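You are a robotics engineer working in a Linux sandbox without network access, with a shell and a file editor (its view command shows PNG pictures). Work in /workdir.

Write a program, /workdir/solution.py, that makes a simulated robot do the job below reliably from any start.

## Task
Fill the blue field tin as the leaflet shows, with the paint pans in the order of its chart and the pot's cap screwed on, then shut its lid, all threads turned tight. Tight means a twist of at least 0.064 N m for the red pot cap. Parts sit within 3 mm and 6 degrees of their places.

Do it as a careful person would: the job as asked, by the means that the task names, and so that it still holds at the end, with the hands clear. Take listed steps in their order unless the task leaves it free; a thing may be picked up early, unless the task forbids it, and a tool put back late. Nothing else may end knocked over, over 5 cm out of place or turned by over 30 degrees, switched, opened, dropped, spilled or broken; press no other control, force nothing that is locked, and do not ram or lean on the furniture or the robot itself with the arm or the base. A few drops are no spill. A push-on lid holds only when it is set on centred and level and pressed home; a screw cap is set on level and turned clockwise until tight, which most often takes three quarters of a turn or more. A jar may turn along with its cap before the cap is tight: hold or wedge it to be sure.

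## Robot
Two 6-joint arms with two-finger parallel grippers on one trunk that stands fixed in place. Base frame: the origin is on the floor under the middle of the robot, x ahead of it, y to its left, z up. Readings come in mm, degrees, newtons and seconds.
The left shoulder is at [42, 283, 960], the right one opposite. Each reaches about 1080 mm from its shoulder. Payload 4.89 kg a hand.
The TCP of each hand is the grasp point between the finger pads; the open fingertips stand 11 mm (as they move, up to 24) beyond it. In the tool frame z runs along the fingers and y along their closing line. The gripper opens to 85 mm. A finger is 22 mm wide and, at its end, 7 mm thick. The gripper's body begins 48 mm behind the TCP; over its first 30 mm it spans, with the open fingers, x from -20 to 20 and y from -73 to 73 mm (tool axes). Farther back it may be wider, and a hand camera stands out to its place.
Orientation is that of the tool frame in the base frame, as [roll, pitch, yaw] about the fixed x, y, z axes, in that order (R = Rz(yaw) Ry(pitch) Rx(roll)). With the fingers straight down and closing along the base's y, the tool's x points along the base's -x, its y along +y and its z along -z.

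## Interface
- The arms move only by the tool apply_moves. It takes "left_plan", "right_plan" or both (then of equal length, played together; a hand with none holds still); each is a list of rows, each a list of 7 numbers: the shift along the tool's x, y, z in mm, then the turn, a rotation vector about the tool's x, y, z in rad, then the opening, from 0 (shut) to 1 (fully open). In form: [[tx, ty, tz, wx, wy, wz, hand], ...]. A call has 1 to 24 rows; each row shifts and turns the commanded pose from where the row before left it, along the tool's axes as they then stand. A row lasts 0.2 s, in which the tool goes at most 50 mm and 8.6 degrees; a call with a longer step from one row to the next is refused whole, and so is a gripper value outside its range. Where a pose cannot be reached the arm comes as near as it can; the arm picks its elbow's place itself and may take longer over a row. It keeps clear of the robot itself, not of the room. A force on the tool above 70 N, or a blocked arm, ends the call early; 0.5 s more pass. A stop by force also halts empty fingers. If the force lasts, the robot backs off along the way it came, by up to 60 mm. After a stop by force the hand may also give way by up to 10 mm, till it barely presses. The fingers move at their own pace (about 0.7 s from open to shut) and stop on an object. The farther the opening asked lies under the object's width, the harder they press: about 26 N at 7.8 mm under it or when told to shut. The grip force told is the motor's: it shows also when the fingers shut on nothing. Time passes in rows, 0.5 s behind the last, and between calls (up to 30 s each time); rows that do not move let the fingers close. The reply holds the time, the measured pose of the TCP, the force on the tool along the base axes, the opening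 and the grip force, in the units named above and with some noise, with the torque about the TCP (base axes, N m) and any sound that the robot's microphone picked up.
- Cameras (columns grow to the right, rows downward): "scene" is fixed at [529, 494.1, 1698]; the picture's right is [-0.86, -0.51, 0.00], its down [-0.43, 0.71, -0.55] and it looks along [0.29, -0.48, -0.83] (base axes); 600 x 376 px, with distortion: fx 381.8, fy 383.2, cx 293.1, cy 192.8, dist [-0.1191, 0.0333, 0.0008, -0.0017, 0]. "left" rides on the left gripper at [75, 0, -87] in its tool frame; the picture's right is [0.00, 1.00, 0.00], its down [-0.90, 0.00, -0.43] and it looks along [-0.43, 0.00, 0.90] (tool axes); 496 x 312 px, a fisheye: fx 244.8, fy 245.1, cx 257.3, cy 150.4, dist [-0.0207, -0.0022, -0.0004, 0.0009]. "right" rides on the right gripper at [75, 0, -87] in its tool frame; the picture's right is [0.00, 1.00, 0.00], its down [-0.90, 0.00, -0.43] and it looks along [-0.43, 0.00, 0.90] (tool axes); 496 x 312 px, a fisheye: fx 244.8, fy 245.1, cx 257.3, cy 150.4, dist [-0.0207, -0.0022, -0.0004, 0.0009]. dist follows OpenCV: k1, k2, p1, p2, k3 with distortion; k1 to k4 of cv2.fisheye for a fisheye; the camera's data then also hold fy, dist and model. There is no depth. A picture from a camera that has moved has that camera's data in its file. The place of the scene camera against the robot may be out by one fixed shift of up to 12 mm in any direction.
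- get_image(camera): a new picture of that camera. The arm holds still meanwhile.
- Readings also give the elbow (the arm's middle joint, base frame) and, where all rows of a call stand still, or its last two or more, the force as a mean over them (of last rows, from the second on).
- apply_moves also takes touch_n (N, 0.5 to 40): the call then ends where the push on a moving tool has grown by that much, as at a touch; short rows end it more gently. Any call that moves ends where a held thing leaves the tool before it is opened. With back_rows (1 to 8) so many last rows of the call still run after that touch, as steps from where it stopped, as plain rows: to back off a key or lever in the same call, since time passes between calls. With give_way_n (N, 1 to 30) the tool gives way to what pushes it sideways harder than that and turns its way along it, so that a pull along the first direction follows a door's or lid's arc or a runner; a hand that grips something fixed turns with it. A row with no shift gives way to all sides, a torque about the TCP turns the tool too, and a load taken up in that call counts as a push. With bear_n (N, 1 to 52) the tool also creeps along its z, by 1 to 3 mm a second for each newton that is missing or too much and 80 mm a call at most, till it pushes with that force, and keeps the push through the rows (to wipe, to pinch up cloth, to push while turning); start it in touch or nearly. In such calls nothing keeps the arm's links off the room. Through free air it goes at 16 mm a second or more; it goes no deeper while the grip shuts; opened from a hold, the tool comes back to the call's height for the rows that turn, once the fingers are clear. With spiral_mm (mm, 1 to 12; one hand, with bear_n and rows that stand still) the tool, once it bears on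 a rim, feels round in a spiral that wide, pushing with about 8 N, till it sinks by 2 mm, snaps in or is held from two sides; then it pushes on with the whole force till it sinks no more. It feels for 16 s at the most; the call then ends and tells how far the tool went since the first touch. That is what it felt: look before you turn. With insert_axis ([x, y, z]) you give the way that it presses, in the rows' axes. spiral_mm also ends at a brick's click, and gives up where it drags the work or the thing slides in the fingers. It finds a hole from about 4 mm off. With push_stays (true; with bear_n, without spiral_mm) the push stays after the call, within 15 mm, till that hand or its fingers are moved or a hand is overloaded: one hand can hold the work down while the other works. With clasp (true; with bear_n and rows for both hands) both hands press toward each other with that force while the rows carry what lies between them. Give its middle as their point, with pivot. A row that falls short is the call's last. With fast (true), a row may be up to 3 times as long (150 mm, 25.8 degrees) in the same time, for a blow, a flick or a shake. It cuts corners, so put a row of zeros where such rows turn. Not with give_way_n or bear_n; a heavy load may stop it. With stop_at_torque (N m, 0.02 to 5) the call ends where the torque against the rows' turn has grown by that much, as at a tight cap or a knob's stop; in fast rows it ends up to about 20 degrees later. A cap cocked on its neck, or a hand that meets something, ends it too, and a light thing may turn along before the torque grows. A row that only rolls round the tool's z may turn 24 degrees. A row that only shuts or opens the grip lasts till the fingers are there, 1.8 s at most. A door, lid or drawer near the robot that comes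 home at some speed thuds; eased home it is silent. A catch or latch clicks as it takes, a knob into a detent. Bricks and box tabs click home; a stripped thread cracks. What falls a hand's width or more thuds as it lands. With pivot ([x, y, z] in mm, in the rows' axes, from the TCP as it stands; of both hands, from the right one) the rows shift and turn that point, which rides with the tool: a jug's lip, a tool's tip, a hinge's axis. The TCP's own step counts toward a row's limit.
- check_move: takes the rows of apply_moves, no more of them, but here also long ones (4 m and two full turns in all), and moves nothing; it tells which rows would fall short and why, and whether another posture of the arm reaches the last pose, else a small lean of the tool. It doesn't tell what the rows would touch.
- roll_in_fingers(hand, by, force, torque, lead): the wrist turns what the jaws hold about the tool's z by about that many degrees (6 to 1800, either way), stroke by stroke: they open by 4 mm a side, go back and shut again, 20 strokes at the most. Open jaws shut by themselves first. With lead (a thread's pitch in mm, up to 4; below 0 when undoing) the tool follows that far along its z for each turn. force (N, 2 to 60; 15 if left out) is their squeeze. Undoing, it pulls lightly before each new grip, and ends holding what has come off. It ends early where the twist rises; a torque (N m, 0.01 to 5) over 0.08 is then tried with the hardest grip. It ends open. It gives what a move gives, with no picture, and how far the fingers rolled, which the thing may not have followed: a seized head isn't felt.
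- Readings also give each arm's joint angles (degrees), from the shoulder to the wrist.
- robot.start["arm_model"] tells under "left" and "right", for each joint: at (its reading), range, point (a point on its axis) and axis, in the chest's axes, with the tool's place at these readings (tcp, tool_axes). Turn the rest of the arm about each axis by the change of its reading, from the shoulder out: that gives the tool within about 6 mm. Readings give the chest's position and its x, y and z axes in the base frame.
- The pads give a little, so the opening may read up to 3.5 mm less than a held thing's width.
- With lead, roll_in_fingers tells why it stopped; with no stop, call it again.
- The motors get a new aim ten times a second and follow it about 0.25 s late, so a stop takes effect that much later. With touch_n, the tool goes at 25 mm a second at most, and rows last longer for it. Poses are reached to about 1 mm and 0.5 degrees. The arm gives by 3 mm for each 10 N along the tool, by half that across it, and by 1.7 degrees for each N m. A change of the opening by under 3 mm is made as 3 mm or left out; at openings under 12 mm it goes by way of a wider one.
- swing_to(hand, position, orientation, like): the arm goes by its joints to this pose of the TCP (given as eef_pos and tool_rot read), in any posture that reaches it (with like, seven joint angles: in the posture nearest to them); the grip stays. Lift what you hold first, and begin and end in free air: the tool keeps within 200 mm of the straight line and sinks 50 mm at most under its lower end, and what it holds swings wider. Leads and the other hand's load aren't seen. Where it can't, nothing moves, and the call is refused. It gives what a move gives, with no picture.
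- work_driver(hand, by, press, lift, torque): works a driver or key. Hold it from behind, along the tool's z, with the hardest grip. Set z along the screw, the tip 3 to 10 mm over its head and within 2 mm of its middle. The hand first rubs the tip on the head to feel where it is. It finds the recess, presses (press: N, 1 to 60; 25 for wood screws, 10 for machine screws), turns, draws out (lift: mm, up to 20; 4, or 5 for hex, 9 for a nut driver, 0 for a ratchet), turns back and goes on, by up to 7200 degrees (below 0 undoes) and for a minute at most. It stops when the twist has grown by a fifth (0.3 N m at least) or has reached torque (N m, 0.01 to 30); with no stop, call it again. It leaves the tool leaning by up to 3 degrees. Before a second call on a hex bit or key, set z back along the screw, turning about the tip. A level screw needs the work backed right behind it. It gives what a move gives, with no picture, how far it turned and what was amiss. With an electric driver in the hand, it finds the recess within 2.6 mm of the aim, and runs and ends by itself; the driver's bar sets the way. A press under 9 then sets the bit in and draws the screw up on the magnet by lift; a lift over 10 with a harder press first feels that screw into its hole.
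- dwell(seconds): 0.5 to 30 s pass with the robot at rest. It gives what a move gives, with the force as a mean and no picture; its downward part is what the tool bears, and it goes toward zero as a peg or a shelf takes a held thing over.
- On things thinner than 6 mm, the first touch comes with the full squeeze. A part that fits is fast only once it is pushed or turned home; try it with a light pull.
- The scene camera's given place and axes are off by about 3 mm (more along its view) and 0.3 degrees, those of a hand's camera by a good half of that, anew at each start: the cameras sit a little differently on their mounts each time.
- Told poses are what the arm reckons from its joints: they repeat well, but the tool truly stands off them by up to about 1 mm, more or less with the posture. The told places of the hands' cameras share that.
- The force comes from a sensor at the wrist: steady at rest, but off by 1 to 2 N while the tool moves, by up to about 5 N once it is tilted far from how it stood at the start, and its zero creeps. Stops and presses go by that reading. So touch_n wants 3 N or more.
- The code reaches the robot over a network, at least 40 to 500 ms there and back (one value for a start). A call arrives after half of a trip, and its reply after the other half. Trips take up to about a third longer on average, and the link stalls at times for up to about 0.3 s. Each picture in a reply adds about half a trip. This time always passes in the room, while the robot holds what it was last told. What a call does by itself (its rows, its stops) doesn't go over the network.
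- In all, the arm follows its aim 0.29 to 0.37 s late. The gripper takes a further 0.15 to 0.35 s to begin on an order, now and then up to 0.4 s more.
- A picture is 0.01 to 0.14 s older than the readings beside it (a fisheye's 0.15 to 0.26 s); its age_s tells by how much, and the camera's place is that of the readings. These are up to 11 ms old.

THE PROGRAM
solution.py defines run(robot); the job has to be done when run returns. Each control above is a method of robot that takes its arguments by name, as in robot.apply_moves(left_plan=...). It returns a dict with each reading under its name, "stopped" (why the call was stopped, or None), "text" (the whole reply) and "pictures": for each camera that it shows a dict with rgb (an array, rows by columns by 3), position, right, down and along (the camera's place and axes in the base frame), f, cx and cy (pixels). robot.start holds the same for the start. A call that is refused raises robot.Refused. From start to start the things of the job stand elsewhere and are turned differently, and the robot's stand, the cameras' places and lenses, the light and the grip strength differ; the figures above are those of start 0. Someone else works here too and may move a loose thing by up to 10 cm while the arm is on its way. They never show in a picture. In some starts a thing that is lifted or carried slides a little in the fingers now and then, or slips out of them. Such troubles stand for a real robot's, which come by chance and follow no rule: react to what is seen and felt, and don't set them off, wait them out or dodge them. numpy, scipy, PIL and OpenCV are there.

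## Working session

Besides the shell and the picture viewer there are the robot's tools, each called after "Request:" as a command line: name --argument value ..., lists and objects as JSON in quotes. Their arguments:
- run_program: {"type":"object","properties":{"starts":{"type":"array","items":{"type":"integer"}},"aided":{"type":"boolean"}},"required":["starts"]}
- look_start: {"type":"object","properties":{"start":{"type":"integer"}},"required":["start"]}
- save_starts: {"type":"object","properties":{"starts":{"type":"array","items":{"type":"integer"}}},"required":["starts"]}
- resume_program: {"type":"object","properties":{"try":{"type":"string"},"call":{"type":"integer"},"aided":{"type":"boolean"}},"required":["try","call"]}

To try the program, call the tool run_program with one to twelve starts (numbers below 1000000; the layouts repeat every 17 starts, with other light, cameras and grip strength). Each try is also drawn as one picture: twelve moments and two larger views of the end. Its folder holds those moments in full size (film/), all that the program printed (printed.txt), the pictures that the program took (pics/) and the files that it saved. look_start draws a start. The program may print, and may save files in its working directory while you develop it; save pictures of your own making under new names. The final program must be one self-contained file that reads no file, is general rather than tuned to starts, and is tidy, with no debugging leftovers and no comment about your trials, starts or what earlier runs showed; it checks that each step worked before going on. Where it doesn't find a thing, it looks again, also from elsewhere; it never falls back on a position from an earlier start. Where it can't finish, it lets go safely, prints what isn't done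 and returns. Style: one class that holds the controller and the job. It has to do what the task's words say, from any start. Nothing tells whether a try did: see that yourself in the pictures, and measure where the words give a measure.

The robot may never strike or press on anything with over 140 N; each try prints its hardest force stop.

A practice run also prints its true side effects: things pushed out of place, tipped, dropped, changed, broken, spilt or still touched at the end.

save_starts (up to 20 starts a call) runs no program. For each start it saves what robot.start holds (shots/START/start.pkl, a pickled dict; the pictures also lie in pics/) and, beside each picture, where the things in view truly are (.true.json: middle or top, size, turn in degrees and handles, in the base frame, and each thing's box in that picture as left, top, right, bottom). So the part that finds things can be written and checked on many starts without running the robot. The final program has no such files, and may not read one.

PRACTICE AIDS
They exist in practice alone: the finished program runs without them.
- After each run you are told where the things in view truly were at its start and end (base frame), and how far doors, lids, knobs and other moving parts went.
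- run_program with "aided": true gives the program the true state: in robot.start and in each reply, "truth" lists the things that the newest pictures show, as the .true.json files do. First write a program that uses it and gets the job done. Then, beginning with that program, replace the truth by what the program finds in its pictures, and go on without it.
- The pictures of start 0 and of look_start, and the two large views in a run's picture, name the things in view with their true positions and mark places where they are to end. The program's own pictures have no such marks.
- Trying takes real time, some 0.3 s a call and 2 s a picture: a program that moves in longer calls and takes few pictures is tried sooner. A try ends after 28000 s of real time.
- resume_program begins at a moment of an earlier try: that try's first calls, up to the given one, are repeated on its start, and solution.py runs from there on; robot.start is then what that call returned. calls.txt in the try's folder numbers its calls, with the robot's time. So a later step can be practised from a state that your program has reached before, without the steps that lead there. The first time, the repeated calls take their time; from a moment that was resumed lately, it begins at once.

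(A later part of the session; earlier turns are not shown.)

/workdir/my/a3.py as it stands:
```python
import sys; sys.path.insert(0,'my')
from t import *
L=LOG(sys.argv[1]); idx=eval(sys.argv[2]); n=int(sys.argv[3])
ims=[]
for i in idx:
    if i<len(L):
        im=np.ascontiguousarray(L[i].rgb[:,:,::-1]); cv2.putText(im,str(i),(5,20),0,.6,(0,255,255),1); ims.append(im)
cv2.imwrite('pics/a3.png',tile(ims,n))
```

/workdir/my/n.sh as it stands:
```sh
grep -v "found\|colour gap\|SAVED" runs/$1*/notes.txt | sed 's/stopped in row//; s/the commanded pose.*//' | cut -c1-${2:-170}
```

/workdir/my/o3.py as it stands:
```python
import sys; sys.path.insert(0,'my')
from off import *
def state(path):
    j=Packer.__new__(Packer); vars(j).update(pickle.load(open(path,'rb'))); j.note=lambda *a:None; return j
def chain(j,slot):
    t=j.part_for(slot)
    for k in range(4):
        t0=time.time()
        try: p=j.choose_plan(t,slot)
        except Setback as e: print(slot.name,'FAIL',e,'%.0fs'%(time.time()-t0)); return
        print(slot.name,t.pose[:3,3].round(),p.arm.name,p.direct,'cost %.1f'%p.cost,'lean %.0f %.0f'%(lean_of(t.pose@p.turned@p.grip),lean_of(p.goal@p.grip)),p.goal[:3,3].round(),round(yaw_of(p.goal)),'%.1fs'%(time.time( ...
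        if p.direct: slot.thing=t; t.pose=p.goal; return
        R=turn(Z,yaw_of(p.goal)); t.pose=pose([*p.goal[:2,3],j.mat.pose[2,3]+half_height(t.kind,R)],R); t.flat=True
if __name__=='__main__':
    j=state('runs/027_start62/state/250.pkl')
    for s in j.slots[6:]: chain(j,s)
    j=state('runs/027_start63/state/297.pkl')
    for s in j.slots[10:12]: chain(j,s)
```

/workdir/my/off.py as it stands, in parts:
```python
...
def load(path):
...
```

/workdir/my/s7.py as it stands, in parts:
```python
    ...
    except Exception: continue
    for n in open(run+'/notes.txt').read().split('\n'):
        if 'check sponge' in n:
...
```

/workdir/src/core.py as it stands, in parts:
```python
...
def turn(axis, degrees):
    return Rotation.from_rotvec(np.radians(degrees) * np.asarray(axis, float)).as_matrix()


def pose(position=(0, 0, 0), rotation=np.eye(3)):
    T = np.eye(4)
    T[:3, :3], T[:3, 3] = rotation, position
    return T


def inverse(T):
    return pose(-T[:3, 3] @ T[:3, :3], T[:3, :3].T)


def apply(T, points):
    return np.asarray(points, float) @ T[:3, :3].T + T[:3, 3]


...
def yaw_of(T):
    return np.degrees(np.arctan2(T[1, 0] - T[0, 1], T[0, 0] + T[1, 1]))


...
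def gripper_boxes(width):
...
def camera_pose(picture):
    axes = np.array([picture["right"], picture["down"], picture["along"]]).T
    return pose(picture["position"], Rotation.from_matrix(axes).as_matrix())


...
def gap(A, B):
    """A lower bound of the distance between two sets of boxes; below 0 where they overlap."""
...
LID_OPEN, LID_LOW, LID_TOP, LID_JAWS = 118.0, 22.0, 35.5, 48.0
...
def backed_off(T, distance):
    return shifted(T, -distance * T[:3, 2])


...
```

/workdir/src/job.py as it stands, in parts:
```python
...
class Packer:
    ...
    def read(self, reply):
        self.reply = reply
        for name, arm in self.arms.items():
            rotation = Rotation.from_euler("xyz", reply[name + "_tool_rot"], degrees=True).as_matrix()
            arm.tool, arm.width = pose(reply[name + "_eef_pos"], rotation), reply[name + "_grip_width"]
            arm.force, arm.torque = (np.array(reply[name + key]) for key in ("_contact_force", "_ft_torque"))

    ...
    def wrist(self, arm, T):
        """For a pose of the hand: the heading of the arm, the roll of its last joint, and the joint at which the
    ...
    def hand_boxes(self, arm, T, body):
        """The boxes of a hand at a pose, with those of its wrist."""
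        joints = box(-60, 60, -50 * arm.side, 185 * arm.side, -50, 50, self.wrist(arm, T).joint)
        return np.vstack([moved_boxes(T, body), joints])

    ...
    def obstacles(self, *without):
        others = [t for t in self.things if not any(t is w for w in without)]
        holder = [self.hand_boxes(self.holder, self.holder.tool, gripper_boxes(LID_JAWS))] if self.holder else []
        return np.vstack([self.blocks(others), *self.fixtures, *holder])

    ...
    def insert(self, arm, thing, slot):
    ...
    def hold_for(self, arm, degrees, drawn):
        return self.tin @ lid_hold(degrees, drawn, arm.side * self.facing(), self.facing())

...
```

View /workdir/runs/031_start118/film.png

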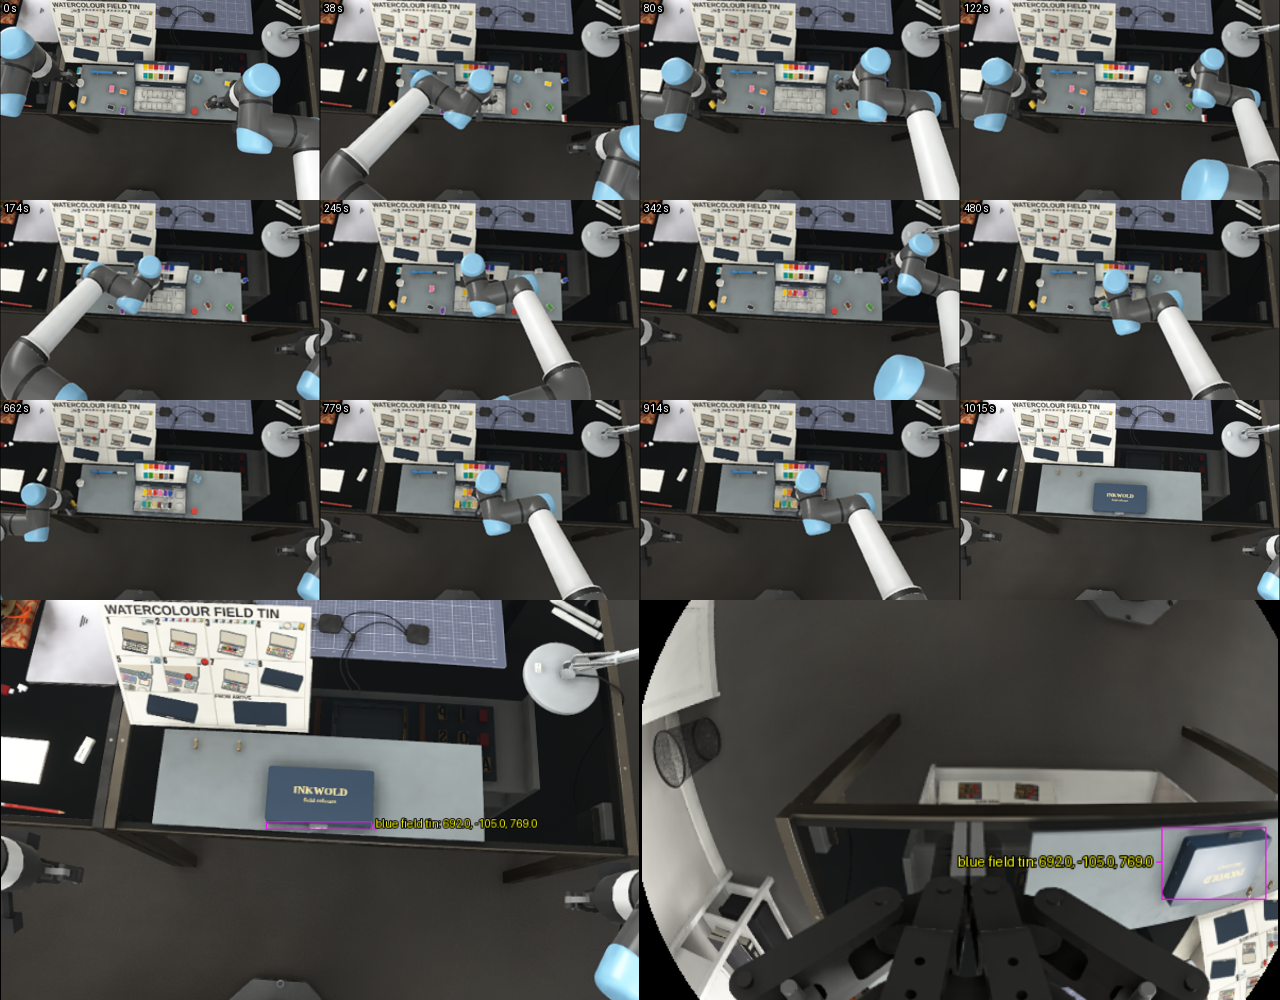

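```bash
cd /workdir; sh my/n.sh 031_start118 200 | tail -12; ls runs/031_start118/film; echo; sh my/n.sh 031_start103 200 | tail -22; echo; sh my/n.sh 031_start117 200 | grep -B12 -A25 "shut well"
```

```text
 499   934 p113 gripped 10.80 16.10 [ 0.4 -0.1  0.1 -0.4 -0.   0.1]
 501   936 p114 held 0.88 [-0.1 -0.8 -0.1  0.  -0.1  0.1]
 503   941 p115 held 0.86 [ 0.1 -0.2 -0.1  0.   0.3  0.2]
 503   941 p115 tin 0.88 [-0.3 -0.7 -0.2]
 509   952 p115 pressed [ 0.7  0.5 -0.9] [ 0.6  0.4 -1. ] [-0.2  1.5 10.9] [5. 3. 2.] 90.02
 515   960 p117 tin 0.74 [ 0.3 -0.2  0.1]
 515   960 p117 check brush 0.80 [-1.   0.5  0.4  0.   0.9 -0.1]
 518   969 p118 tin 0.87 [0.  0.5 0.2]
 525      REPLY right joints allow a turn about the tool's z of: [190.0, -150.0] | heard: thud
 528  1004 p118 felt [-3.6  2.1  4.8] [0.9 0.  1. ]
 529  1005 p118 felt [-3.  2.  5.] [ 0.6 -0.7  0.2]
 530  1008 p118 lid -0.13
00_0s.png
01_38s.png
02_80s.png
03_122s.png
04_174s.png
05_245s.png
06_342s.png
07_480s.png
08_662s.png
09_779s.png
10_914s.png
11_1015s.png

 550  1148 p125 check paint pan 8 0.85 [ 0.2  0.7  1.2  1.9 -0.1 -0.2]
 550  1148 p125 check paint pan 9 0.84 [ 0.   0.4  1.   0.   0.  -0.1]
 550  1148 p125 check paint pan 10 0.85 [ 0.5  0.8  1.2 -0.4 -0.7 -0.4]
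 550  1148 p125 check paint pan 11 0.86 [-0.1 -0.1  1.1  1.1  0.4 -0.1]
 550  1148 p125 check paint pan 12 0.86 [-0.  -0.3  1.4 -0.3  0.4 -0.8]
 550  1148 p125 check sponge 0.86 [ 0.1  0.2  0.7 -0.  -0.  -0.1]
 550  1148 p125 check dish 0.85 [-0.4 -0.   1.  -0.5 -1.3 -0. ]
 550  1148 p125 check cap 0.94 [ 0.2 -0.5  0.6 -2.1  0.5  0. ]
 550  1148 p125 PLAN brush left True 2.90 flat [ -0.2  -0.3   0.  -89.9] [ -0.    0.    0.  -83.3] 25.00 [ 0.   0.  23.9]
 553  1159 p126 close look 0.87 flat 0.31 [ 0.4  0.4  1.1  0.1 -0.5  0.1]
 558  1168 p126 gripped 10.50 15.70 [-0.3  0.4 -0.2 -0.3  0.2  0.3]
 560  1170 p127 held 0.79 [-1.   1.  -0.1 -0.  -0.5 -0.1]
 562  1176 p128 held 0.81 [-0.   0.1 -0.1  0.   0.1 -0.1]
 562  1176 p128 tin 0.90 [0.8 0.8 0.6]
 568  1188 p128 pressed [ 1.  -0.2 -0.1] [ 0.9 -0.4 -0.2] [-0.4  1.7  9.4] [8. 2. 0.] -82.96
 574  1197 p130 tin 0.80 [ 0.1 -0.2 -0.1]
 574  1197 p130 check brush 0.84 [ 0.5  0.4 -0.  -0.  -0.   0.1]
 577  1206 p131 tin 0.88 [-0.8 -1.3 -0.5]
 577  1206 p131 SETBACK the right hand has no free way
 580  1216 p132 tin 0.87 [-0.1  0.1 -0. ]
 580  1216 p132 SETBACK the right hand has no free way
 583  1225 p133 tin 0.88 [-0.  -0.1 -0. ]

  30    58 p10  tin 0.94 [-0.5 -2.5  0.1]
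  32    62 p11  tin 0.81 [1.6 0.9 0.1]
  34    66 p12  tin 0.87 [-1.1 -1.1 -0. ]
  36    70 p13  tin 0.92 [-1.4  1.7 -0.2]
  39    79 p13  felt [ 0.7  2.  10.2] [-0.1  0.   1. ]
  40    80 p13  felt [ 0.6  1.8 10.2] [-0.2  0.4  1. ]
  41    82 p13  calibrated [786.5  43.5 757.6  -0.   -0.    0. ] [ 0.   1.3 -0.2  0.1 -0.2  0. ] 0.87
  43    84 p14  tin 0.94 [ 0.2  0.  -0.1]
  53   114 p19  tin 0.74 [-0.  -0.   0.1]
  53   114 p19  PLAN paint pan 1 right True 9.46 flat [ 8.3 -5.5  0.  56.5] [10.  0. -0. 90.] 44.00 [ 9.9  0.  23.3]
  55   118 p20  close look 0.74 flat 0.00 [ 0.1 -0.3 -0.  -0.   0.   0.8]
  60   126 p20  gripped 24.50 0.10 [-0.3 -0.2  0.   0.2  0.1 -0.2]
  61   128 p20  SETBACK the fingers did not shut well on the pan
  64   134 p21  tin 0.93 [-0.3 -0.  -0. ]
  74   152 p26  PLAN paint pan 1 right True 9.44 flat [ 8.  -6.1  0.  52.7] [10. -0.  0. 90.] 44.00 [ 9.9  0.  23.3]
  76   165 p27  close look 0.82 flat 0.00 [-0.7 -0.4 -0.  -0.  -0.   0.2]
  79   171 p27  gripped 29.90 13.30 [-0.2 -0.5 -0.2  0.3  0.3 -0. ]
  81   173 p28  held 0.62 [-0.6 -0.4 -0.3 -0.  -1.1 -0.1]
  83   177 p29  held 0.63 [ 0.1  0.1  0.  -0.1  0.8  0.4]
  83   177 p29  tin 0.87 [ 0.1  0.2 -0.1]
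  88   187 p29  pressed [0.4 0.2 0.2] [ 0.8  0.6 -1.2] [-0.5  0.  13. ] [-2.  1. -1.] 90.12
  95   202 p31  tin 0.78 [ 0.2 -0.1  0. ]
  95   202 p31  check paint pan 1 0.89 [ 0.1 -0.1  1.  -1.1  0.4  0.1]
  95   202 p31  PLAN paint pan 2 left True 1.77 flat [ 0.   0.  -0.  23.8] [-0.  -0.   0.  89.9] 44.00 [-4.   0.  23.3]
  98   210 p32  close look 0.96 flat 0.01 [-0.3 -0.9 -0.  -0.   0.   0.4]
 102   216 p32  gripped 29.90 14.20 [-0.2 -0.1  0.1  0.   0.1  0. ]
 104   218 p33  held 0.94 [ 0.5 -0.  -0.3 -0.  -1.8 -0.1]
 106   222 p34  held 0.57 [-0.1  0.  -0.2  0.  -1.2 -0. ]
 106   222 p34  tin 0.91 [-0.4  1.5  0. ]
 112   234 p34  pressed [ 0.2 -0.3  3.6] [-0.2 -0.6 -0.8] [-2.3 -0.2 13.4] [-1. 10.  6.] 89.83
 119   248 p36  tin 0.80 [-0.2 -0.   0.2]
 119   248 p36  check paint pan 2 0.90 [-0.5  0.5  0.9 -0.6  0.2 -0.4]
 119   248 p36  PLAN paint pan 3 right True 0.86 flat [-0.   0.   0.  81.6] [ -0.   -0.    0.  -89.9] 44.00 [ 0.   0.  23.3]
 122   257 p37  close look 0.78 flat 0.00 [-1.   0.3 -0.  -0.   0.  -0.9]
 127   265 p37  gripped 29.90 15.00 [ 0.5  0.4 -0.1  0.1 -0.4  0.1]
 129   267 p38  held 0.71 [-1.2 -0.  -0.1 -0.1 -1.1  0.4]
 131   271 p39  held 0.75 [ 0.2  0.  -0.  -0.   0.6  0.1]
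 131   271 p39  tin 0.84 [-0.1 -1.  -0.1]
```

```bash
cd /workdir && grep -l '"[^"]*lid[^"]*"' -r shots/*/pics/*.true.json | wc -l; ls shots/*/pics/*.true.json | wc -l; f=$(grep -l '"[^"]*lid[^"]*"' -r shots/*/pics/*.true.json | head -3); for g in $f; do echo $g; python - <<E
import json
d=json.load(open('$g')); d=d if isinstance(d,list) else d.get('things',d)
print(len(d)); print([t for t in d if 'lid' in json.dumps(t)])
E
done
python - <<'E'
import pickle,glob,json
for r in ['029_start68','029_start76','029_start82']:
    L=pickle.load(open(f'runs/{r}/log.pkl','rb'))
    s=[(i,[t for t in l['truth'] if 'lid' in t['name']]) for i,l in enumerate(L) if l['truth']]
    s=[(i,t) for i,t in s if t]
    print(r,len(L),len(s),s[-1:])
E
sh my/n.sh 031_start117 200 | grep -B8 -A22 "SETBACK.*left the tool" | head -90; echo; sh my/n.sh 031_start110 200 | grep -B14 -A60 "brush has slipped"
```

```text
0
63
029_start68 127 0 []
029_start76 168 0 []
029_start82 129 0 []
 233   477 p61  tin 0.85 [-0.3  1.3 -0.1]
 239   488 p61  pressed [ 0.8 -0.7  3.9] [ 1.2 -1.  -1.4] [-1.2  0.1 13.3] [-9. 14.  1.] 90.19
 245   500 p63  tin 0.82 [ 0.1  0.2 -0.1]
 245   500 p63  check paint pan 7 0.90 [-0.2  0.4  0.5 -0.   0.   0.2]
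 245   500 p63  PLAN paint pan 8 right True 0.60 flat [  0.    0.   -0.  -28.8] [ -0.  -0.   0. -90.] 44.00 [ 0.   0.  23.3]
 248   509 p64  close look 0.90 flat 0.00 [ 0.6 -1.2 -0.   0.   0.   0.3]
 253   517 p64  gripped 29.90 13.90 [ 0.1 -0.6  0.4 -0.4 -0.  -0.5]
 254      REPLY right joints allow a turn about the tool's z of: [140.0, -200.0] |  5 (right hand): the held thing left the tool; 
 254   519 p64  SETBACK the right hand did not get through:  5 (right hand): the held thing left the tool; 
 255      REPLY right joints allow a turn about the tool's z of: [140.0, -200.0] | heard: thud
 257   524 p65  tin 0.89 [ 0.1 -1.3 -0. ]
 272   558 p72  tin 0.85 [-0.1  1.2 -0. ]
 272   558 p72  new spot None
 274   562 p73  tin 0.91 [0.2 0.  0. ]
 282   581 p77  tin 0.92 [-0.1 -0.1 -0. ]
 307   658 p84  tin 0.91 [-0.  -0.1  0. ]
 310   667 p85  tin 0.90 [-0.3 -1.5 -0. ]
 327   707 p93  tin 0.85 [0.2 1.5 0. ]
 327   707 p93  new spot None
 329   712 p94  tin 0.91 [-0.2 -0.2 -0. ]
 340   744 p99  tin 0.88 [ 0.1 -1.  -0. ]
 357   785 p107 tin 0.83 [0.1 1.2 0.1]
 357   785 p107 new spot None
 359   790 p108 tin 0.92 [ 0.  -0.2 -0.1]
 369   819 p113 tin 0.92 [ 0.1 -0.2  0. ]
 388   883 p117 tin 0.91 [ 0.1  0.3 -0.1]
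 388   883 p117 PLAN paint pan 9 left True 0.47 flat [ 0.   0.  -0.   3.6] [-0.  -0.   0.  89.9] 44.00 [ 0.   0.  23.3]
 390   886 p118 close look 0.95 flat 0.00 [ 0.3 -0.3 -0.  -0.   0.  -0.6]
 395   895 p118 gripped 29.90 14.20 [-0.4 -0.1 -0.4 -0.1 -0.2  0.1]
 397   897 p119 held 0.94 [ 0.1 -0.  -0.   0.  -1.  -0.2]
 399   901 p120 held 0.56 [-0.   0.  -0.1 -0.  -1.8  0. ]
--
 403   910 p120 pressed [0.6 0.3 0.3] [ 1.1  0.3 -1.2] [-1.1  2.8 13.6] [8. 8. 1.] -90.35
 409   919 p122 tin 0.80 [-0.  -0.6  0.1]
 409   919 p122 check paint pan 9 0.84 [-0.   0.1  0.7  0.   0.  -0.2]
 409   919 p122 PLAN paint pan 10 right True 0.58 flat [  0.    0.   -0.  -25.1] [-0.  -0.   0.  89.9] 44.00 [ 0.   0.  23.3]
 412   927 p123 close look 0.89 flat 0.00 [ 0.4  0.  -0.  -0.   0.   1.1]
 416   935 p123 gripped 29.90 14.80 [-0.3  0.   0.2 -0.1 -0.  -0.2]
 418   937 p124 held 0.92 [-0.4 -0.  -0.2 -0.1 -0.4  0.4]
 419      REPLY right joints allow a turn about the tool's z of: [110.0, -230.0] |  5 (right hand): the held thing left the tool; 
 419   940 p124 SETBACK the right hand did not get through:  5 (right hand): the held thing left the tool; 
 422   945 p125 tin 0.87 [-0.1 -1.1 -0. ]
 432   964 p130 PLAN paint pan 10 right True 0.63 flat [  0.   -0.    0.  -36.1] [-0.  -0.   0.  89.9] 44.00 [ 0.   0.  23.3]
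 434   972 p131 close look 0.90 flat 0.00 [ 0.3 -0.2 -0.   0.   0.  -0. ]
 439   981 p131 gripped 29.90 13.30 [-0.1  0.2 -0.4 -0.4  0.1 -0.1]
 441   983 p132 held 0.93 [ 0.   0.  -0.3  0.  -1.4 -0.2]
 443   987 p133 held 0.64 [ 0.1  0.  -0.1 -0.  -0.1 -0. ]
 443   987 p133 tin 0.88 [0.1 0.3 0. ]
 448   998 p133 pressed [0.2 0.2 0.4] [ 0.   0.8 -1.7] [-3.5 -2.  14.5] [-6. 14. -2.] -90.26
 454  1007 p135 tin 0.80 [ 0.2 -0.2 -0. ]
 454  1007 p135 check paint pan 10 0.80 [ 0.5 -0.3  1.1 -0.3 -0.9 -0.6]
 454  1007 p135 PLAN paint pan 11 right True 0.58 flat [  0.    0.   -0.  -24.2] [-0.  -0.   0.  89.9] 44.00 [ 0.   0.  23.3]
 456  1011 p136 close look 0.96 flat 0.00 [ 0.5 -0.1 -0.  -0.   0.  -0.2]
 461  1019 p136 gripped 29.90 14.30 [-0.4  0.7  0.2 -0.   0.1 -0.2]
 463  1021 p137 held 0.85 [-0.   0.  -0.3  0.  -1.  -0. ]
 465  1025 p138 held 0.61 [ 0.2  0.  -0.1  0.   0.2 -0.2]
 465  1025 p138 tin 0.83 [-0.   0.   0.1]
 470  1035 p138 pressed [-0.2  0.4  2.5] [ 0.8  1.2 -1.3] [-3.3 -1.1 15.4] [-17.   5.   2.] -90.23
 476  1047 p140 tin 0.77 [ 0.2  0.2 -0.1]
 476  1047 p140 check paint pan 11 0.87 [-0.3  0.2  0.6  0.  -0.   0.1]
 476  1047 p140 PLAN paint pan 12 left True 3.73 flat [ -0.    0.    0.  -55.4] [-0.  -0.   0.  89.9] 44.00 [-10.    0.   23.3]
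 479  1056 p141 close look 0.92 flat 0.00 [ 0.1  0.3 -0.  -0.  -0.   0.1]
 484  1065 p141 gripped 29.90 14.40 [ 0.4 -0.4 -0.1 -0.  -0.1 -0.3]

 608  1175 p131 check dish 0.86 [-0.8 -0.3  0.4 -0.  -0.  -0. ]
 608  1175 p131 check cap 0.96 [ 0.1 -0.  -0.1 -0.   0.   0. ]
 608  1175 p131 PLAN brush left True 2.98 flat [ -0.5  -0.6   0.  -90.1] [ -0.    0.    0.  -89.6] 25.00 [ 0.   0.  23.9]
 611  1185 p132 close look 0.87 flat 0.60 [-0.3  0.6  1.2  0.  -0.4  0.3]
 615  1191 p132 gripped 9.90 16.00 [-0.2  0.6 -0.7 -0.3  0.3  0. ]
 616      REPLY left joints allow a turn about the tool's z of: [90.0, -260.0] |  3 (left hand): the held thing left the tool; 
 616  1192 p132 SETBACK the left hand did not get through:  3 (left hand): the held thing left the tool; 
 619  1199 p133 tin 0.87 [-0.8 -1.4  0.3]
 629  1216 p138 PLAN brush left True 2.94 flat [ -0.2   0.3   0.  -90.2] [ -0.    0.    0.  -89.4] 25.00 [ 0.   0.  23.9]
 631  1230 p139 close look 0.86 flat 0.56 [ 0.   0.3  0.3  0.1 -0.6  0. ]
 634  1234 p139 gripped 9.90 16.70 [ 0.2  1.  -0.5 -0.1 -0.1  0.1]
 636  1236 p140 held 0.82 [ 1.8 -0.2  0.3  0.   0.2 -0.2]
 638  1241 p141 held 0.83 [-0.  -0.   0.2  0.  -0.3  0.1]
 638  1241 p141 tin 0.84 [-0.2  0.2  0.1]
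 642  1248 p141 SETBACK the brush has slipped out of the fingers
 648  1261 p143 tin 0.76 [ 0.8  1.2 -0.2]
 648  1261 p143 new spot (([-0.6, 16.4, 16. ]), 179.10791015625, 21.748701095581055)
 653  1272 p145 inside 0.81 144.40 [-0.5  9.9 20.  -4.6 -3.7 89.9] 5.33
 656  1282 p146 tin 0.86 [-0.7 -0.8  0.2]
 665  1301 p150 tin 0.85 [ 0.4  0.6 -0.2]
 674  1317 p154 tin 0.86 [-0.8 -0.8  0.2]
 693  1378 p158 tin 0.85 [ 0.4 -0.2  0. ]
 698  1388 p160 tin 0.77 [ 0.8  1.  -0.2]
 698  1388 p160 new spot (([-0.5, 17. , 16. ]), 178.05517578125, 21.317378997802734)
 703  1399 p162 inside 0.81 145.29 [-0.4 10.  19.9 -2.3 -1.5 89.9] 2.47
 706  1410 p163 tin 0.85 [-0.8 -1.   0.1]
 717  1436 p168 tin 0.83 [ 0.7  0.5 -0.1]
 729  1456 p174 tin 0.77 [-0.3  0.5 -0.1]
 729  1456 p174 new spot (([-0.9, 18. , 16. ]), 175.85035705566406, 20.335935592651367)
 734  1467 p176 inside 0.83 154.13 [-0.1  9.9 20.1  0.4  1.3 89.9] 1.21
 737  1477 p177 tin 0.86 [-0.3 -0.9  0.2]
 748  1502 p182 tin 0.84 [ 0.2  0.8 -0.1]
 759  1523 p187 tin 0.86 [-0.5 -0.9  0.2]
 784  1596 p194 tin 0.86 [ 0.5  0.  -0. ]
 786  1598 p195 tin 0.86 [-0.2 -0.  -0. ]
 795  1617 p199 tin 0.85 [ 0.7  0.4 -0.2]
 803  1628 p203 tin 0.84 [-0.5  0.1  0. ]
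 814  1650 p208 tin 0.85 [-0.8 -0.9  0.1]
 824  1672 p213 tin 0.86 [ 0.6  0.5 -0. ]
 849  1745 p220 tin 0.86 [ 0.4 -0.3 -0.1]
 851  1747 p221 tin 0.86 [-0.   0.1 -0. ]
 862  1772 p226 tin 0.84 [-0.4  0.6 -0.1]
```

```bash
cd /workdir && cat > my/b1.py <<'E'
import sys; sys.path.insert(0,'my')
from t import *
import glob,re
for r in sorted(glob.glob('runs/02[79]*')+glob.glob('runs/031*')):
    N=open(r+'/notes.txt').read().split('\n'); L=pickle.load(open(r+'/log.pkl','rb'))
    for i,l in enumerate(N):
        if 'PLAN brush' in l:
            g=[x for x in N[i:i+12] if 'gripped' in x][:1]; p=[x for x in N[i:i+12] if 'pressed' in x][:1]; c=[x for x in N[i:i+12] if 'check brush' in x][:1]
            if not g: continue
            n=int(re.search(r'p(\d+)',g[0]).group(1))+1
            b=[T for k,T,h in L[n]['things'] if k=='brush']
            z=b[0][2,3]-L[n]['tin'][2,3] if b else np.nan
            print(r[5:], 'z %.1f'%z, l[l.index('25.00') if '25.00' in l else -22:], g[0][16:], p[0][24:62] if p else '', c[0][28:] if c else '')
E
python my/b1.py
```

```text
027_start61 z 11.2 25.00 [ 0.   0.  23.9] gripped 10.20 18.30 [ 0.2 -0.4 -0.  -0.3  0.1  0. ] [ 0.5 -0.8 -0.4] [ 0.6 -0.8 -0.4] [-0. 0.86 [ 0.4  0.1 -0.5 -0.   0.6 -0.1]
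027_start63 z 11.8 25.00 [ 0.   0.  23.9] gripped 10.80 23.10 [ 0.3 -0.3  0.6  0.4  0.   0.2] [-0.9 -0.3 -0. ] [-0.5 -0.4 -0.2] [-5. 0.85 [-1.4  0.3  0.3 -0.  -0.4 -0. ]
027_start64 z 10.2 25.00 [ 0.   0.  23.9] gripped 10.80 21.80 [-0.2  0.4  0.3 -0.1  0.3 -0. ] [ 0.1  0.4 -1. ] [ 0.2  0.1 -1.8] [-1. 0.82 [-2.3 -0.1 -0.6  0.   0.8 -0.2]
027_start66 z 11.5 25.00 [ 0.   0.  23.9] gripped 10.30 15.60 [ 0.2  0.2  0.4  0.2  0.1 -0.2] [-1.  -0.1  0.1] [-0.7 -0.1  0. ] [-4. 0.89 [-0.6 -0.1 -0.2 -0.  -0.3  0. ]
027_start67 z 10.7 25.00 [ 0.   0.  23.9] gripped 10.90 20.70 [-0.3  0.1  0.1  0.3  0.1 -0. ] [-0.2  0.2 -0.6] [-0.2  0.1 -1.1] [-2. 0.84 [-0.1  0.2 -0.1 -0.   0.8  0. ]
027_start69 z 11.2 25.00 [ 0.   0.  23.9] gripped 10.70 20.00 [-0.1  0.3  0.5 -0.1 -0.2  0. ] [ 0.7 -0.3  0.7] [ 0.6 -0.1 -0.5] [-0. 0.84 [-1.6  0.4 -0.2 -0.   0.7  0.1]
027_start70 z 11.0 25.00 [ 0.   0.  23.9] gripped 10.80 17.20 [-0.   0.7  0.1  0.5 -0.1 -0. ] [-0.4  0.6  1.6] [-0.5  0.1 -0.7] [-4. 0.84 [ 1.7 -0.1  0.1 -0.   0.7 -0. ]
029_start68 z 10.6 25.00 [ 0.   0.  23.9] gripped 10.90 17.10 [-0.6  0.5 -0.1 -0.3  0.1  0.1] [ 0.8 -0.  -0.3] [ 0.5  0.1 -0.9] [2.  0.84 [-1.8  0.5  0.  -0.   0.8 -0.1]
029_start71 z 10.4 25.00 [ 0.   0.  23.9] gripped 10.80 25.30 [ 0.3 -0.4 -0.2 -0.2 -0.1 -0.2] [ 1.   0.2 -0.1] [ 0.8 -0.1 -1.3] [-1. 0.87 [-1.7  0.1 -0.3 -0.   0.  -0. ]
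029_start73 z 10.2 25.00 [ 0.   0.  23.9] gripped 10.80 18.10 [ 0.1  0.3 -0.4 -0.1 -0.3 -0.2] [-0.5  0.3 -0.9] [-0.4  0.1 -1.3] [-1. 0.83 [ 1.  -0.  -0.1 -0.   0.   0.1]
029_start75 z nan 25.00 [ 0.   0.  23.9] gripped 9.70 14.80 [ 0.1 -0.1 -0.9  0.1 -0.3  0.1]  
029_start75 z 11.6 25.00 [ 0.   0.  23.9] gripped 10.80 13.40 [-0.2 -0.2  0.4 -0.1 -0.   0. ] [-0.8  0.   3.2] [-1.2 -0.2 -0.5] [-4. 0.81 [ 0.2 -0.   0.2 -0.  -0.8  0.1]
029_start76 z 10.1 25.00 [ 0.   0.  23.9] gripped 10.80 23.10 [ 0.6 -0.1 -0.1 -0.1 -0.   0.1] [-1.   0.2 -1.9] [-0.9  0.1 -2.1] [-1. 0.83 [-2.7 -0.2 -0.  -0.   0.  -0. ]
029_start76 z 19.1 25.00 [ 0.   0.  23.9] gripped 10.80 20.10 [ 0.3 -0.  -0.4 -0.2  0.2  0.1] [-0.   0.6  0. ] [-0.   0.1 -1.2] [-1. 0.82 [-1.9 -0.2  0.2 -0.   0.7 -0.1]
029_start77 z nan 25.00 [ 0.   0.  23.9] gripped 9.60 20.60 [ 0.1  0.2 -1.2  0.1  0.1  0.3]  
029_start77 z 11.5 25.00 [ 0.   0.  23.9] gripped 10.40 25.60 [ 0.1  0.2 -0.1  0.3  0.2 -0.4] [-1.  -0.3 -0.4] [-0.8 -0.5 -0.5] [-2. 0.87 [-1.2  0.   0.1 -0.  -0.  -0. ]
029_start80 z 10.5 25.00 [ 0.   0.  23.9] gripped 10.40 23.10 [ 1.   0.5 -0.5  0.3 -0.1 -0. ] [-0.1  0.2 -0.7] [ 0.  -0.  -0.8] [-0. 0.87 [-1.4  0.4 -0.7 -0.   0.  -0.2]
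029_start82 z 11.4 25.00 [ 0.   0.  23.9] gripped 10.80 35.20 [ 0.3  0.4  0.6 -0.4  0.  -0.1] [ 0.8 -0.2  0.3] [ 0.9 -0.2  0. ] [-0. 0.89 [-1.7  0.3  0.4 -0.  -0.  -0.3]
029_start96 z 10.9 25.00 [ 0.4  0.  24. ] gripped 10.90 14.90 [ 0.4 -1.   0.6 -0.3  0.  -0.3] [ 0.2 -0.3 -0.2] [ 0.5 -0.3 -0.5] [-1. 0.86 [ 1.8  0.1  0.1 -0.  -0.  -0.1]
031_start103 z 11.5 25.00 [ 0.   0.  23.9] gripped 10.50 15.70 [-0.3  0.4 -0.2 -0.3  0.2  0.3] [ 1.  -0.2 -0.1] [ 0.9 -0.4 -0.2] [-0. 0.84 [ 0.5  0.4 -0.  -0.  -0.   0.1]
031_start104 z 10.8 25.00 [ 0.   0.  23.9] gripped 10.90 15.60 [-0.1 -0.  -0.   0.1  0.3  0.1] [ 0.4 -0.4  4. ] [-1.   0.2 -0.9] [-5. 0.85 [-0.9 -0.3 -0.2 -0.   0.  -0.1]
031_start105 z 10.4 25.00 [ 0.   0.  23.9] gripped 10.80 14.30 [ 0.3  0.5  0.1  0.  -0.6  0. ] [ 0.3 -0.1  3.3] [-1.  -0.5 -1.7] [-6. 0.83 [-0.5 -0.2 -0.2 -0.   0.   0. ]
031_start106 z 11.3 25.00 [ 0.   0.  23.9] gripped 10.00 21.00 [ 0.4 -0.  -0.5 -0.2  0.1  0.1] [-0.6 -0.2  0.5] [-0.2 -0.3  0.1] [-5. 0.86 [-1.4 -0.1 -0.2 -0.  -0.   0. ]
031_start108 z 10.7 25.00 [ 0.   0.  23.9] gripped 10.70 31.20 [ 0.   0.3  0.1 -0.2  0.1 -0.1] [-0.  -0.8  2.9] [-0.  -0.8  2.4] [-4. 0.86 [-0.3 -0.3 -0.5 -0.   0.   0. ]
031_start110 z nan 25.00 [ 0.   0.  23.9] gripped 9.90 16.00 [-0.2  0.6 -0.7 -0.3  0.3  0. ]  
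031_start110 z 11.8 25.00 [ 0.   0.  23.9] gripped 9.90 16.70 [ 0.2  1.  -0.5 -0.1 -0.1  0.1]  
031_start112 z 9.7 25.00 [ 0.   0.  23.9] gripped 10.90 21.90 [-0.3  0.1  0.2 -0.2  0.3 -0.1] [-0.6 -0.5 -1.1] [-0.4 -0.6 -2.4] [-1. 0.81 [-0.2  0.1 -0.3 -0.   0.9 -0.1]
031_start113 z 10.2 25.00 [ 0.   0.  23.9] gripped 10.90 20.60 [-0.2  0.2 -0.7 -0.1  0.2 -0.1] [-0.5 -0.4 -1.4] [-0.4 -0.4 -1.9] [-4. 0.80 [-2.3 -0.   0.1  0.   0.9 -0.1]
031_start115 z 10.7 25.00 [ 0.   0.  23.9] gripped 10.90 18.50 [ 0.6 -0.1  0.1 -0.3  0.2  0.4] [-0.8 -0.2  0.6] [-0.7 -0.5 -1. ] [-6. 0.84 [ 0.7  0.1 -0.1 -0.   0.   0. ]
031_start118 z 10.7 25.00 [ 0.   0.  23.9] gripped 10.80 16.10 [ 0.4 -0.1  0.1 -0.4 -0.   0.1] [ 0.7  0.5 -0.9] [ 0.6  0.4 -1. ] [-0. 0.80 [-1.   0.5  0.4  0.   0.9 -0.1]
031_start130 z 11.2 25.00 [-7.6  0.  24. ] gripped 10.80 12.20 [-0.  -0.1  0.2 -0.3  0.1  0.1] [-1.1  0.1 -0.5] [-1.   0.2 -0.5] [-1. 0.86 [-0.8  0.3  0.1 -0.  -0.  -0. ]
```

```bash
cd /workdir && python my/a3.py 031_start110 '[132,133,139,140,141,142,143,144,145]' 3; cat > my/b2.py <<'E'
import sys; sys.path.insert(0,'my')
from t import *
import glob,re
for r in sorted(glob.glob('runs/02*')+glob.glob('runs/031*')):
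    try: N=open(r+'/notes.txt').read().split('\n'); L=pickle.load(open(r+'/log.pkl','rb'))
    except Exception: continue
    for i,l in enumerate(N):
        if 'SETBACK' in l and 'left the tool' in l:
            prev=[x for x in N[:i] if 'REPLY' not in x][-1]; n=int(re.search(r'p(\d+)',l).group(1)); row=re.search(r'row (\d+)',l).group(1)
            plan=[x for x in N[:i] if 'PLAN' in x][-1]
            out=''
            if 'gripped' in prev:
                v=L[n]; tool=camera_pose(v['pic'])@inverse(v['mount']); p0=apply(tool,[0,0,68])
                nxt=[x for x in N[i:] if 'gripped' in x][:1]
                if nxt:
                    v=L[int(re.search(r'p(\d+)',nxt[0]).group(1))]; tool=camera_pose(v['pic'])@inverse(v['mount']); out=(apply(tool,[0,0,68])-p0).round()
                out=(out, 'edge dist',round(apply(inverse(L[n]['mat'].pose),p0)[0]+L[n]['mat'].half[0]))
            print(r[5:],plan[21:40],'row',row,'after',prev[16:28],out)
E
python my/b2.py
```

```text
027_start62 paint pan 7 left Fa row 24 after held 0.92 [  
027_start64 paint pan 12 left T row 6 after held 0.89 [- 
029_start75 sponge left True 0. row 2 after tin 0.69 [ 0 
029_start75 brush left True 2.9 row 3 after gripped 9.70 (array([-1., -1.,  5.]), 'edge dist', 190)
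029_start76 paint pan 7 left Tr row 5 after held 0.70 [  
029_start76 paint pan 12 left T row 5 after held 0.42 [- 
029_start77 brush left True 2.9 row 3 after gripped 9.60 (array([ 1., -1.,  7.]), 'edge dist', 190)
029_start79 paint pan 8 right T row 20 after held 0.90 [  
029_start82 sponge left True 0. row 15 after held 0.88 [  
029_start96 paint pan 5 left Tr row 11 after held 0.83 [- 
031_start105 paint pan 11 right  row 4 after held 0.68 [  
031_start105 sponge left True 0. row 9 after held 0.89 [  
031_start110 brush left True 2.9 row 3 after gripped 9.90 (array([4., 2., 6.]), 'edge dist', 180)
031_start117 paint pan 8 right T row 5 after gripped 29.9 (array([107., 454.,   1.]), 'edge dist', 3)
031_start117 paint pan 10 right  row 5 after held 0.92 [- 
031_start130 paint pan 2 left Tr row 16 after held 0.81 [- 
031_start130 cap right False 11. row 5 after held 0.98 [  
```

View /workdir/pics/a3.png

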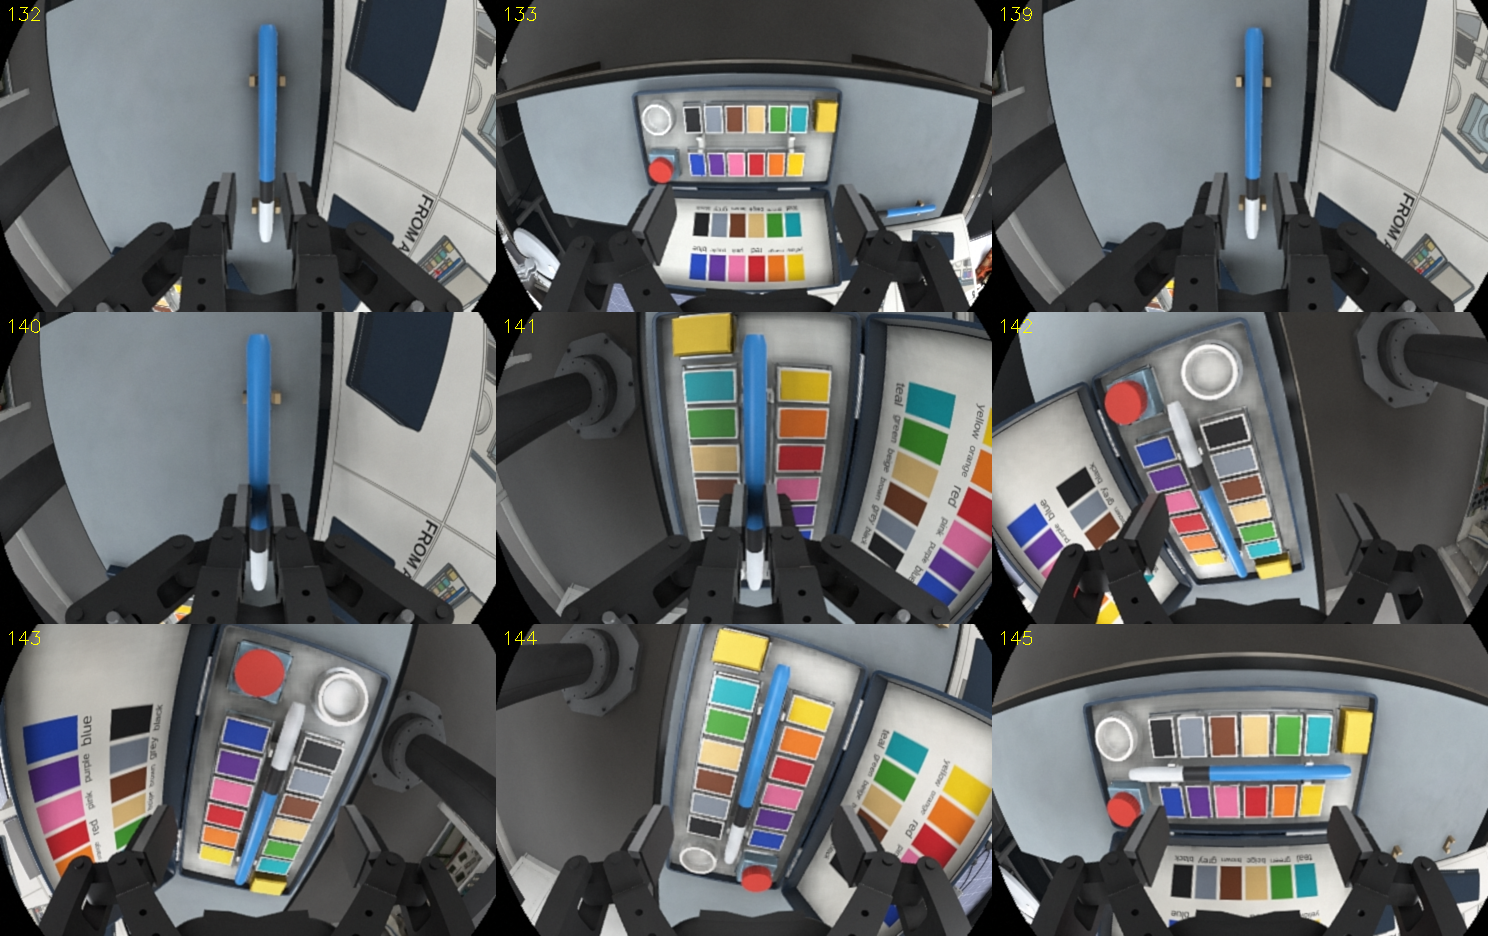

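```bash
cd /workdir && cat > my/b3.py <<'E'
import sys; sys.path.insert(0,'my')
from t import *
import glob,re
for r in sorted(glob.glob('runs/02*')):
    try: N=open(r+'/notes.txt').read().split('\n'); L=pickle.load(open(r+'/log.pkl','rb'))
    except Exception: continue
    c=[x for x in N if 'check brush' in x]
    out=[]; first=None
    for i,l in enumerate(L):
        T={t['name']:t for t in l['truth'] or []}
        b=[t for n,t in T.items() if 'brush' in n]; tin=[t for n,t in T.items() if 'tin' in n and 'field' in n]
        if b and tin:
            P=pose(tin[0]['centre'],turn(Z,tin[0]['yaw']+90)); p=apply(inverse(P),b[0]['centre'])
            if abs(p[0])<20 and abs(p[1])<40: out.append((i,p.round(1),b[0]['yaw']-tin[0]['yaw']))
    if c: print(r[5:],c[-1][17:],out[-1:])
E
python my/b3.py; python - <<'E'
import json,glob
for f in sorted(glob.glob('/workdir/start0/pics/*.json'))[:6]: print(f, open(f).read()[:300].replace('\n',' '))
E
ls shots | head -30; grep -h -o '"[a-z_]*":' shots/*/pics/*.true.json | sort | uniq -c
```

```text
021_start39 heck brush 0.83 [ 1.5  0.6  0.2  0.  -0.8  0.1] []
024_start54 heck brush 0.82 [-1.  -0.3 -0.3 -0.   1.  -0.1] []
024_start59 heck brush 0.87 [-0.8  0.3 -0.1 -0.  -0.2  0. ] []
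026_start51 heck brush 0.86 [-0.8  0.2 -0.2 -0.   0.6 -0.1] []
026_start55 heck brush 0.83 [-0.5 -0.2 -0.1 -0.   0.7 -0.1] []
026_start57 heck brush 0.84 [-0.9 -0.2 -0.3 -0.  -0.8  0.1] []
026_start58 heck brush 0.83 [-0.  -0.2 -0.2 -0.   0.8 -0.1] []
026_start60 heck brush 0.82 [-0.9 -0.2  0.5 -0.   0.7  0. ] []
027_start61 heck brush 0.86 [ 0.4  0.1 -0.5 -0.   0.6 -0.1] []
027_start63 heck brush 0.85 [-1.4  0.3  0.3 -0.  -0.4 -0. ] []
027_start64 heck brush 0.82 [-2.3 -0.1 -0.6  0.   0.8 -0.2] []
027_start66 heck brush 0.89 [-0.6 -0.1 -0.2 -0.  -0.3  0. ] []
027_start67 heck brush 0.84 [-0.1  0.2 -0.1 -0.   0.8  0. ] []
027_start69 heck brush 0.84 [-1.6  0.4 -0.2 -0.   0.7  0.1] []
027_start70 heck brush 0.84 [ 1.7 -0.1  0.1 -0.   0.7 -0. ] []
029_start68 heck brush 0.84 [-1.8  0.5  0.  -0.   0.8 -0.1] []
029_start71 heck brush 0.87 [-1.7  0.1 -0.3 -0.   0.  -0. ] []
029_start73 heck brush 0.83 [ 1.  -0.  -0.1 -0.   0.   0.1] []
029_start75 heck brush 0.81 [ 0.2 -0.   0.2 -0.  -0.8  0.1] []
029_start76 heck brush 0.82 [-1.9 -0.2  0.2 -0.   0.7 -0.1] []
029_start77 heck brush 0.87 [-1.2  0.   0.1 -0.  -0.  -0. ] []
029_start80 heck brush 0.87 [-1.4  0.4 -0.7 -0.   0.  -0.2] []
029_start82 heck brush 0.89 [-1.7  0.3  0.4 -0.  -0.  -0.3] []
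029_start96 heck brush 0.86 [ 1.8  0.1  0.1 -0.  -0.  -0.1] []
/workdir/start0/pics/000_left.json {"position": [437.8, 225.2, 1122.6], "right": [0.0017, 1.0, 0.0001], "down": [0.9032, -0.0015, 0.4294], "along": [0.4294, -0.0007, -0.9032], "f": 244.8, "cx": 257.3, "cy": 150.4, "fy": 245.1, "dist": [-0.0207, -0.0022, -0.0004, 0.0009], "model": "fisheye", "age_s": 0.234}
/workdir/start0/pics/000_right.json {"position": [325.8, -603.2, 1091.1], "right": [-0.0003, 1.0, -0.0013], "down": [0.9024, 0.0009, 0.4309], "along": [0.4309, -0.001, -0.9024], "f": 244.8, "cx": 257.3, "cy": 150.4, "fy": 245.1, "dist": [-0.0207, -0.0022, -0.0004, 0.0009], "model": "fisheye", "age_s": 0.242}
/workdir/start0/pics/000_scene.json {"position": [529.0, 494.1, 1698.0], "right": [-0.8578, -0.5139, 0.0], "down": [-0.4276, 0.7136, -0.5549], "along": [0.2852, -0.476, -0.8319], "f": 381.8, "cx": 293.1, "cy": 192.8, "fy": 383.2, "dist": [-0.1191, 0.0333, 0.0008, -0.0017, 0], "model": "radial", "age_s": 0.039}
0
1
10
11
12
13
14
15
16
2
3
35
37
39
4
42
5
6
7
8
9
    961 "box":
   1008 "centre":
   1008 "foot_top_z":
   1008 "name":
   1008 "size":
     63 "things":
   1008 "tilt":
     63 "time_s":
   1008 "yaw":
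```

```bash
cd /workdir && ls runs/031_start103/state | sort -n | tail -2; cat > my/o8.py <<'E'
import sys; sys.path.insert(0,'my')
from o3 import *
j=state('runs/031_start103/state/574.pkl')
print(j.tin[:3,3],yaw_of(j.tin), j.mat.pose[:3,3], j.mat.half)
def spare(a,T):
    w=j.wrist(a,T); return round(812-np.linalg.norm(np.cross(w.joint[:3,3]-a.shoulder,w.joint[:3,1]))),round(w.roll)
for a in j.arms.values():
    print(a.name,'pre',spare(a,backed_off(j.hold_for(a,LID_OPEN,.5),55)),[spare(a,j.hold_for(a,d,.5)) for d in (118,100,80,60,40,22,4)])
    T=backed_off(j.hold_for(a,LID_OPEN,.5),55)
    print(gap(j.hand_boxes(a,T,gripper_boxes(48)),j.obstacles()), [round(gap(j.hand_boxes(a,j.hold_for(a,d,.5),gripper_boxes(48)),np.vstack(j.fixtures))) for d in (118,100,80,60,40,22,4)])
E
python my/o8.py
```

```text
539.pkl
574.pkl
[824.  -59.7 757.7] 7.179729449415693 [826.   -4.5 757.7] [111.7 370.2]
left pre (73, 132) [(62, 137), (90, 117), (125, 93), (159, 71), (188, 51), (207, 35), (221, 19)]
21.75187861072014 [39, 69, 95, 78, 54, 26, 4]
right pre (-21, -99) [(-12, -103), (17, -82), (52, -56), (89, -33), (121, -11), (143, 5), (152, 22)]
21.751878610720127 [70, 91, 95, 78, 54, 26, 4]
```

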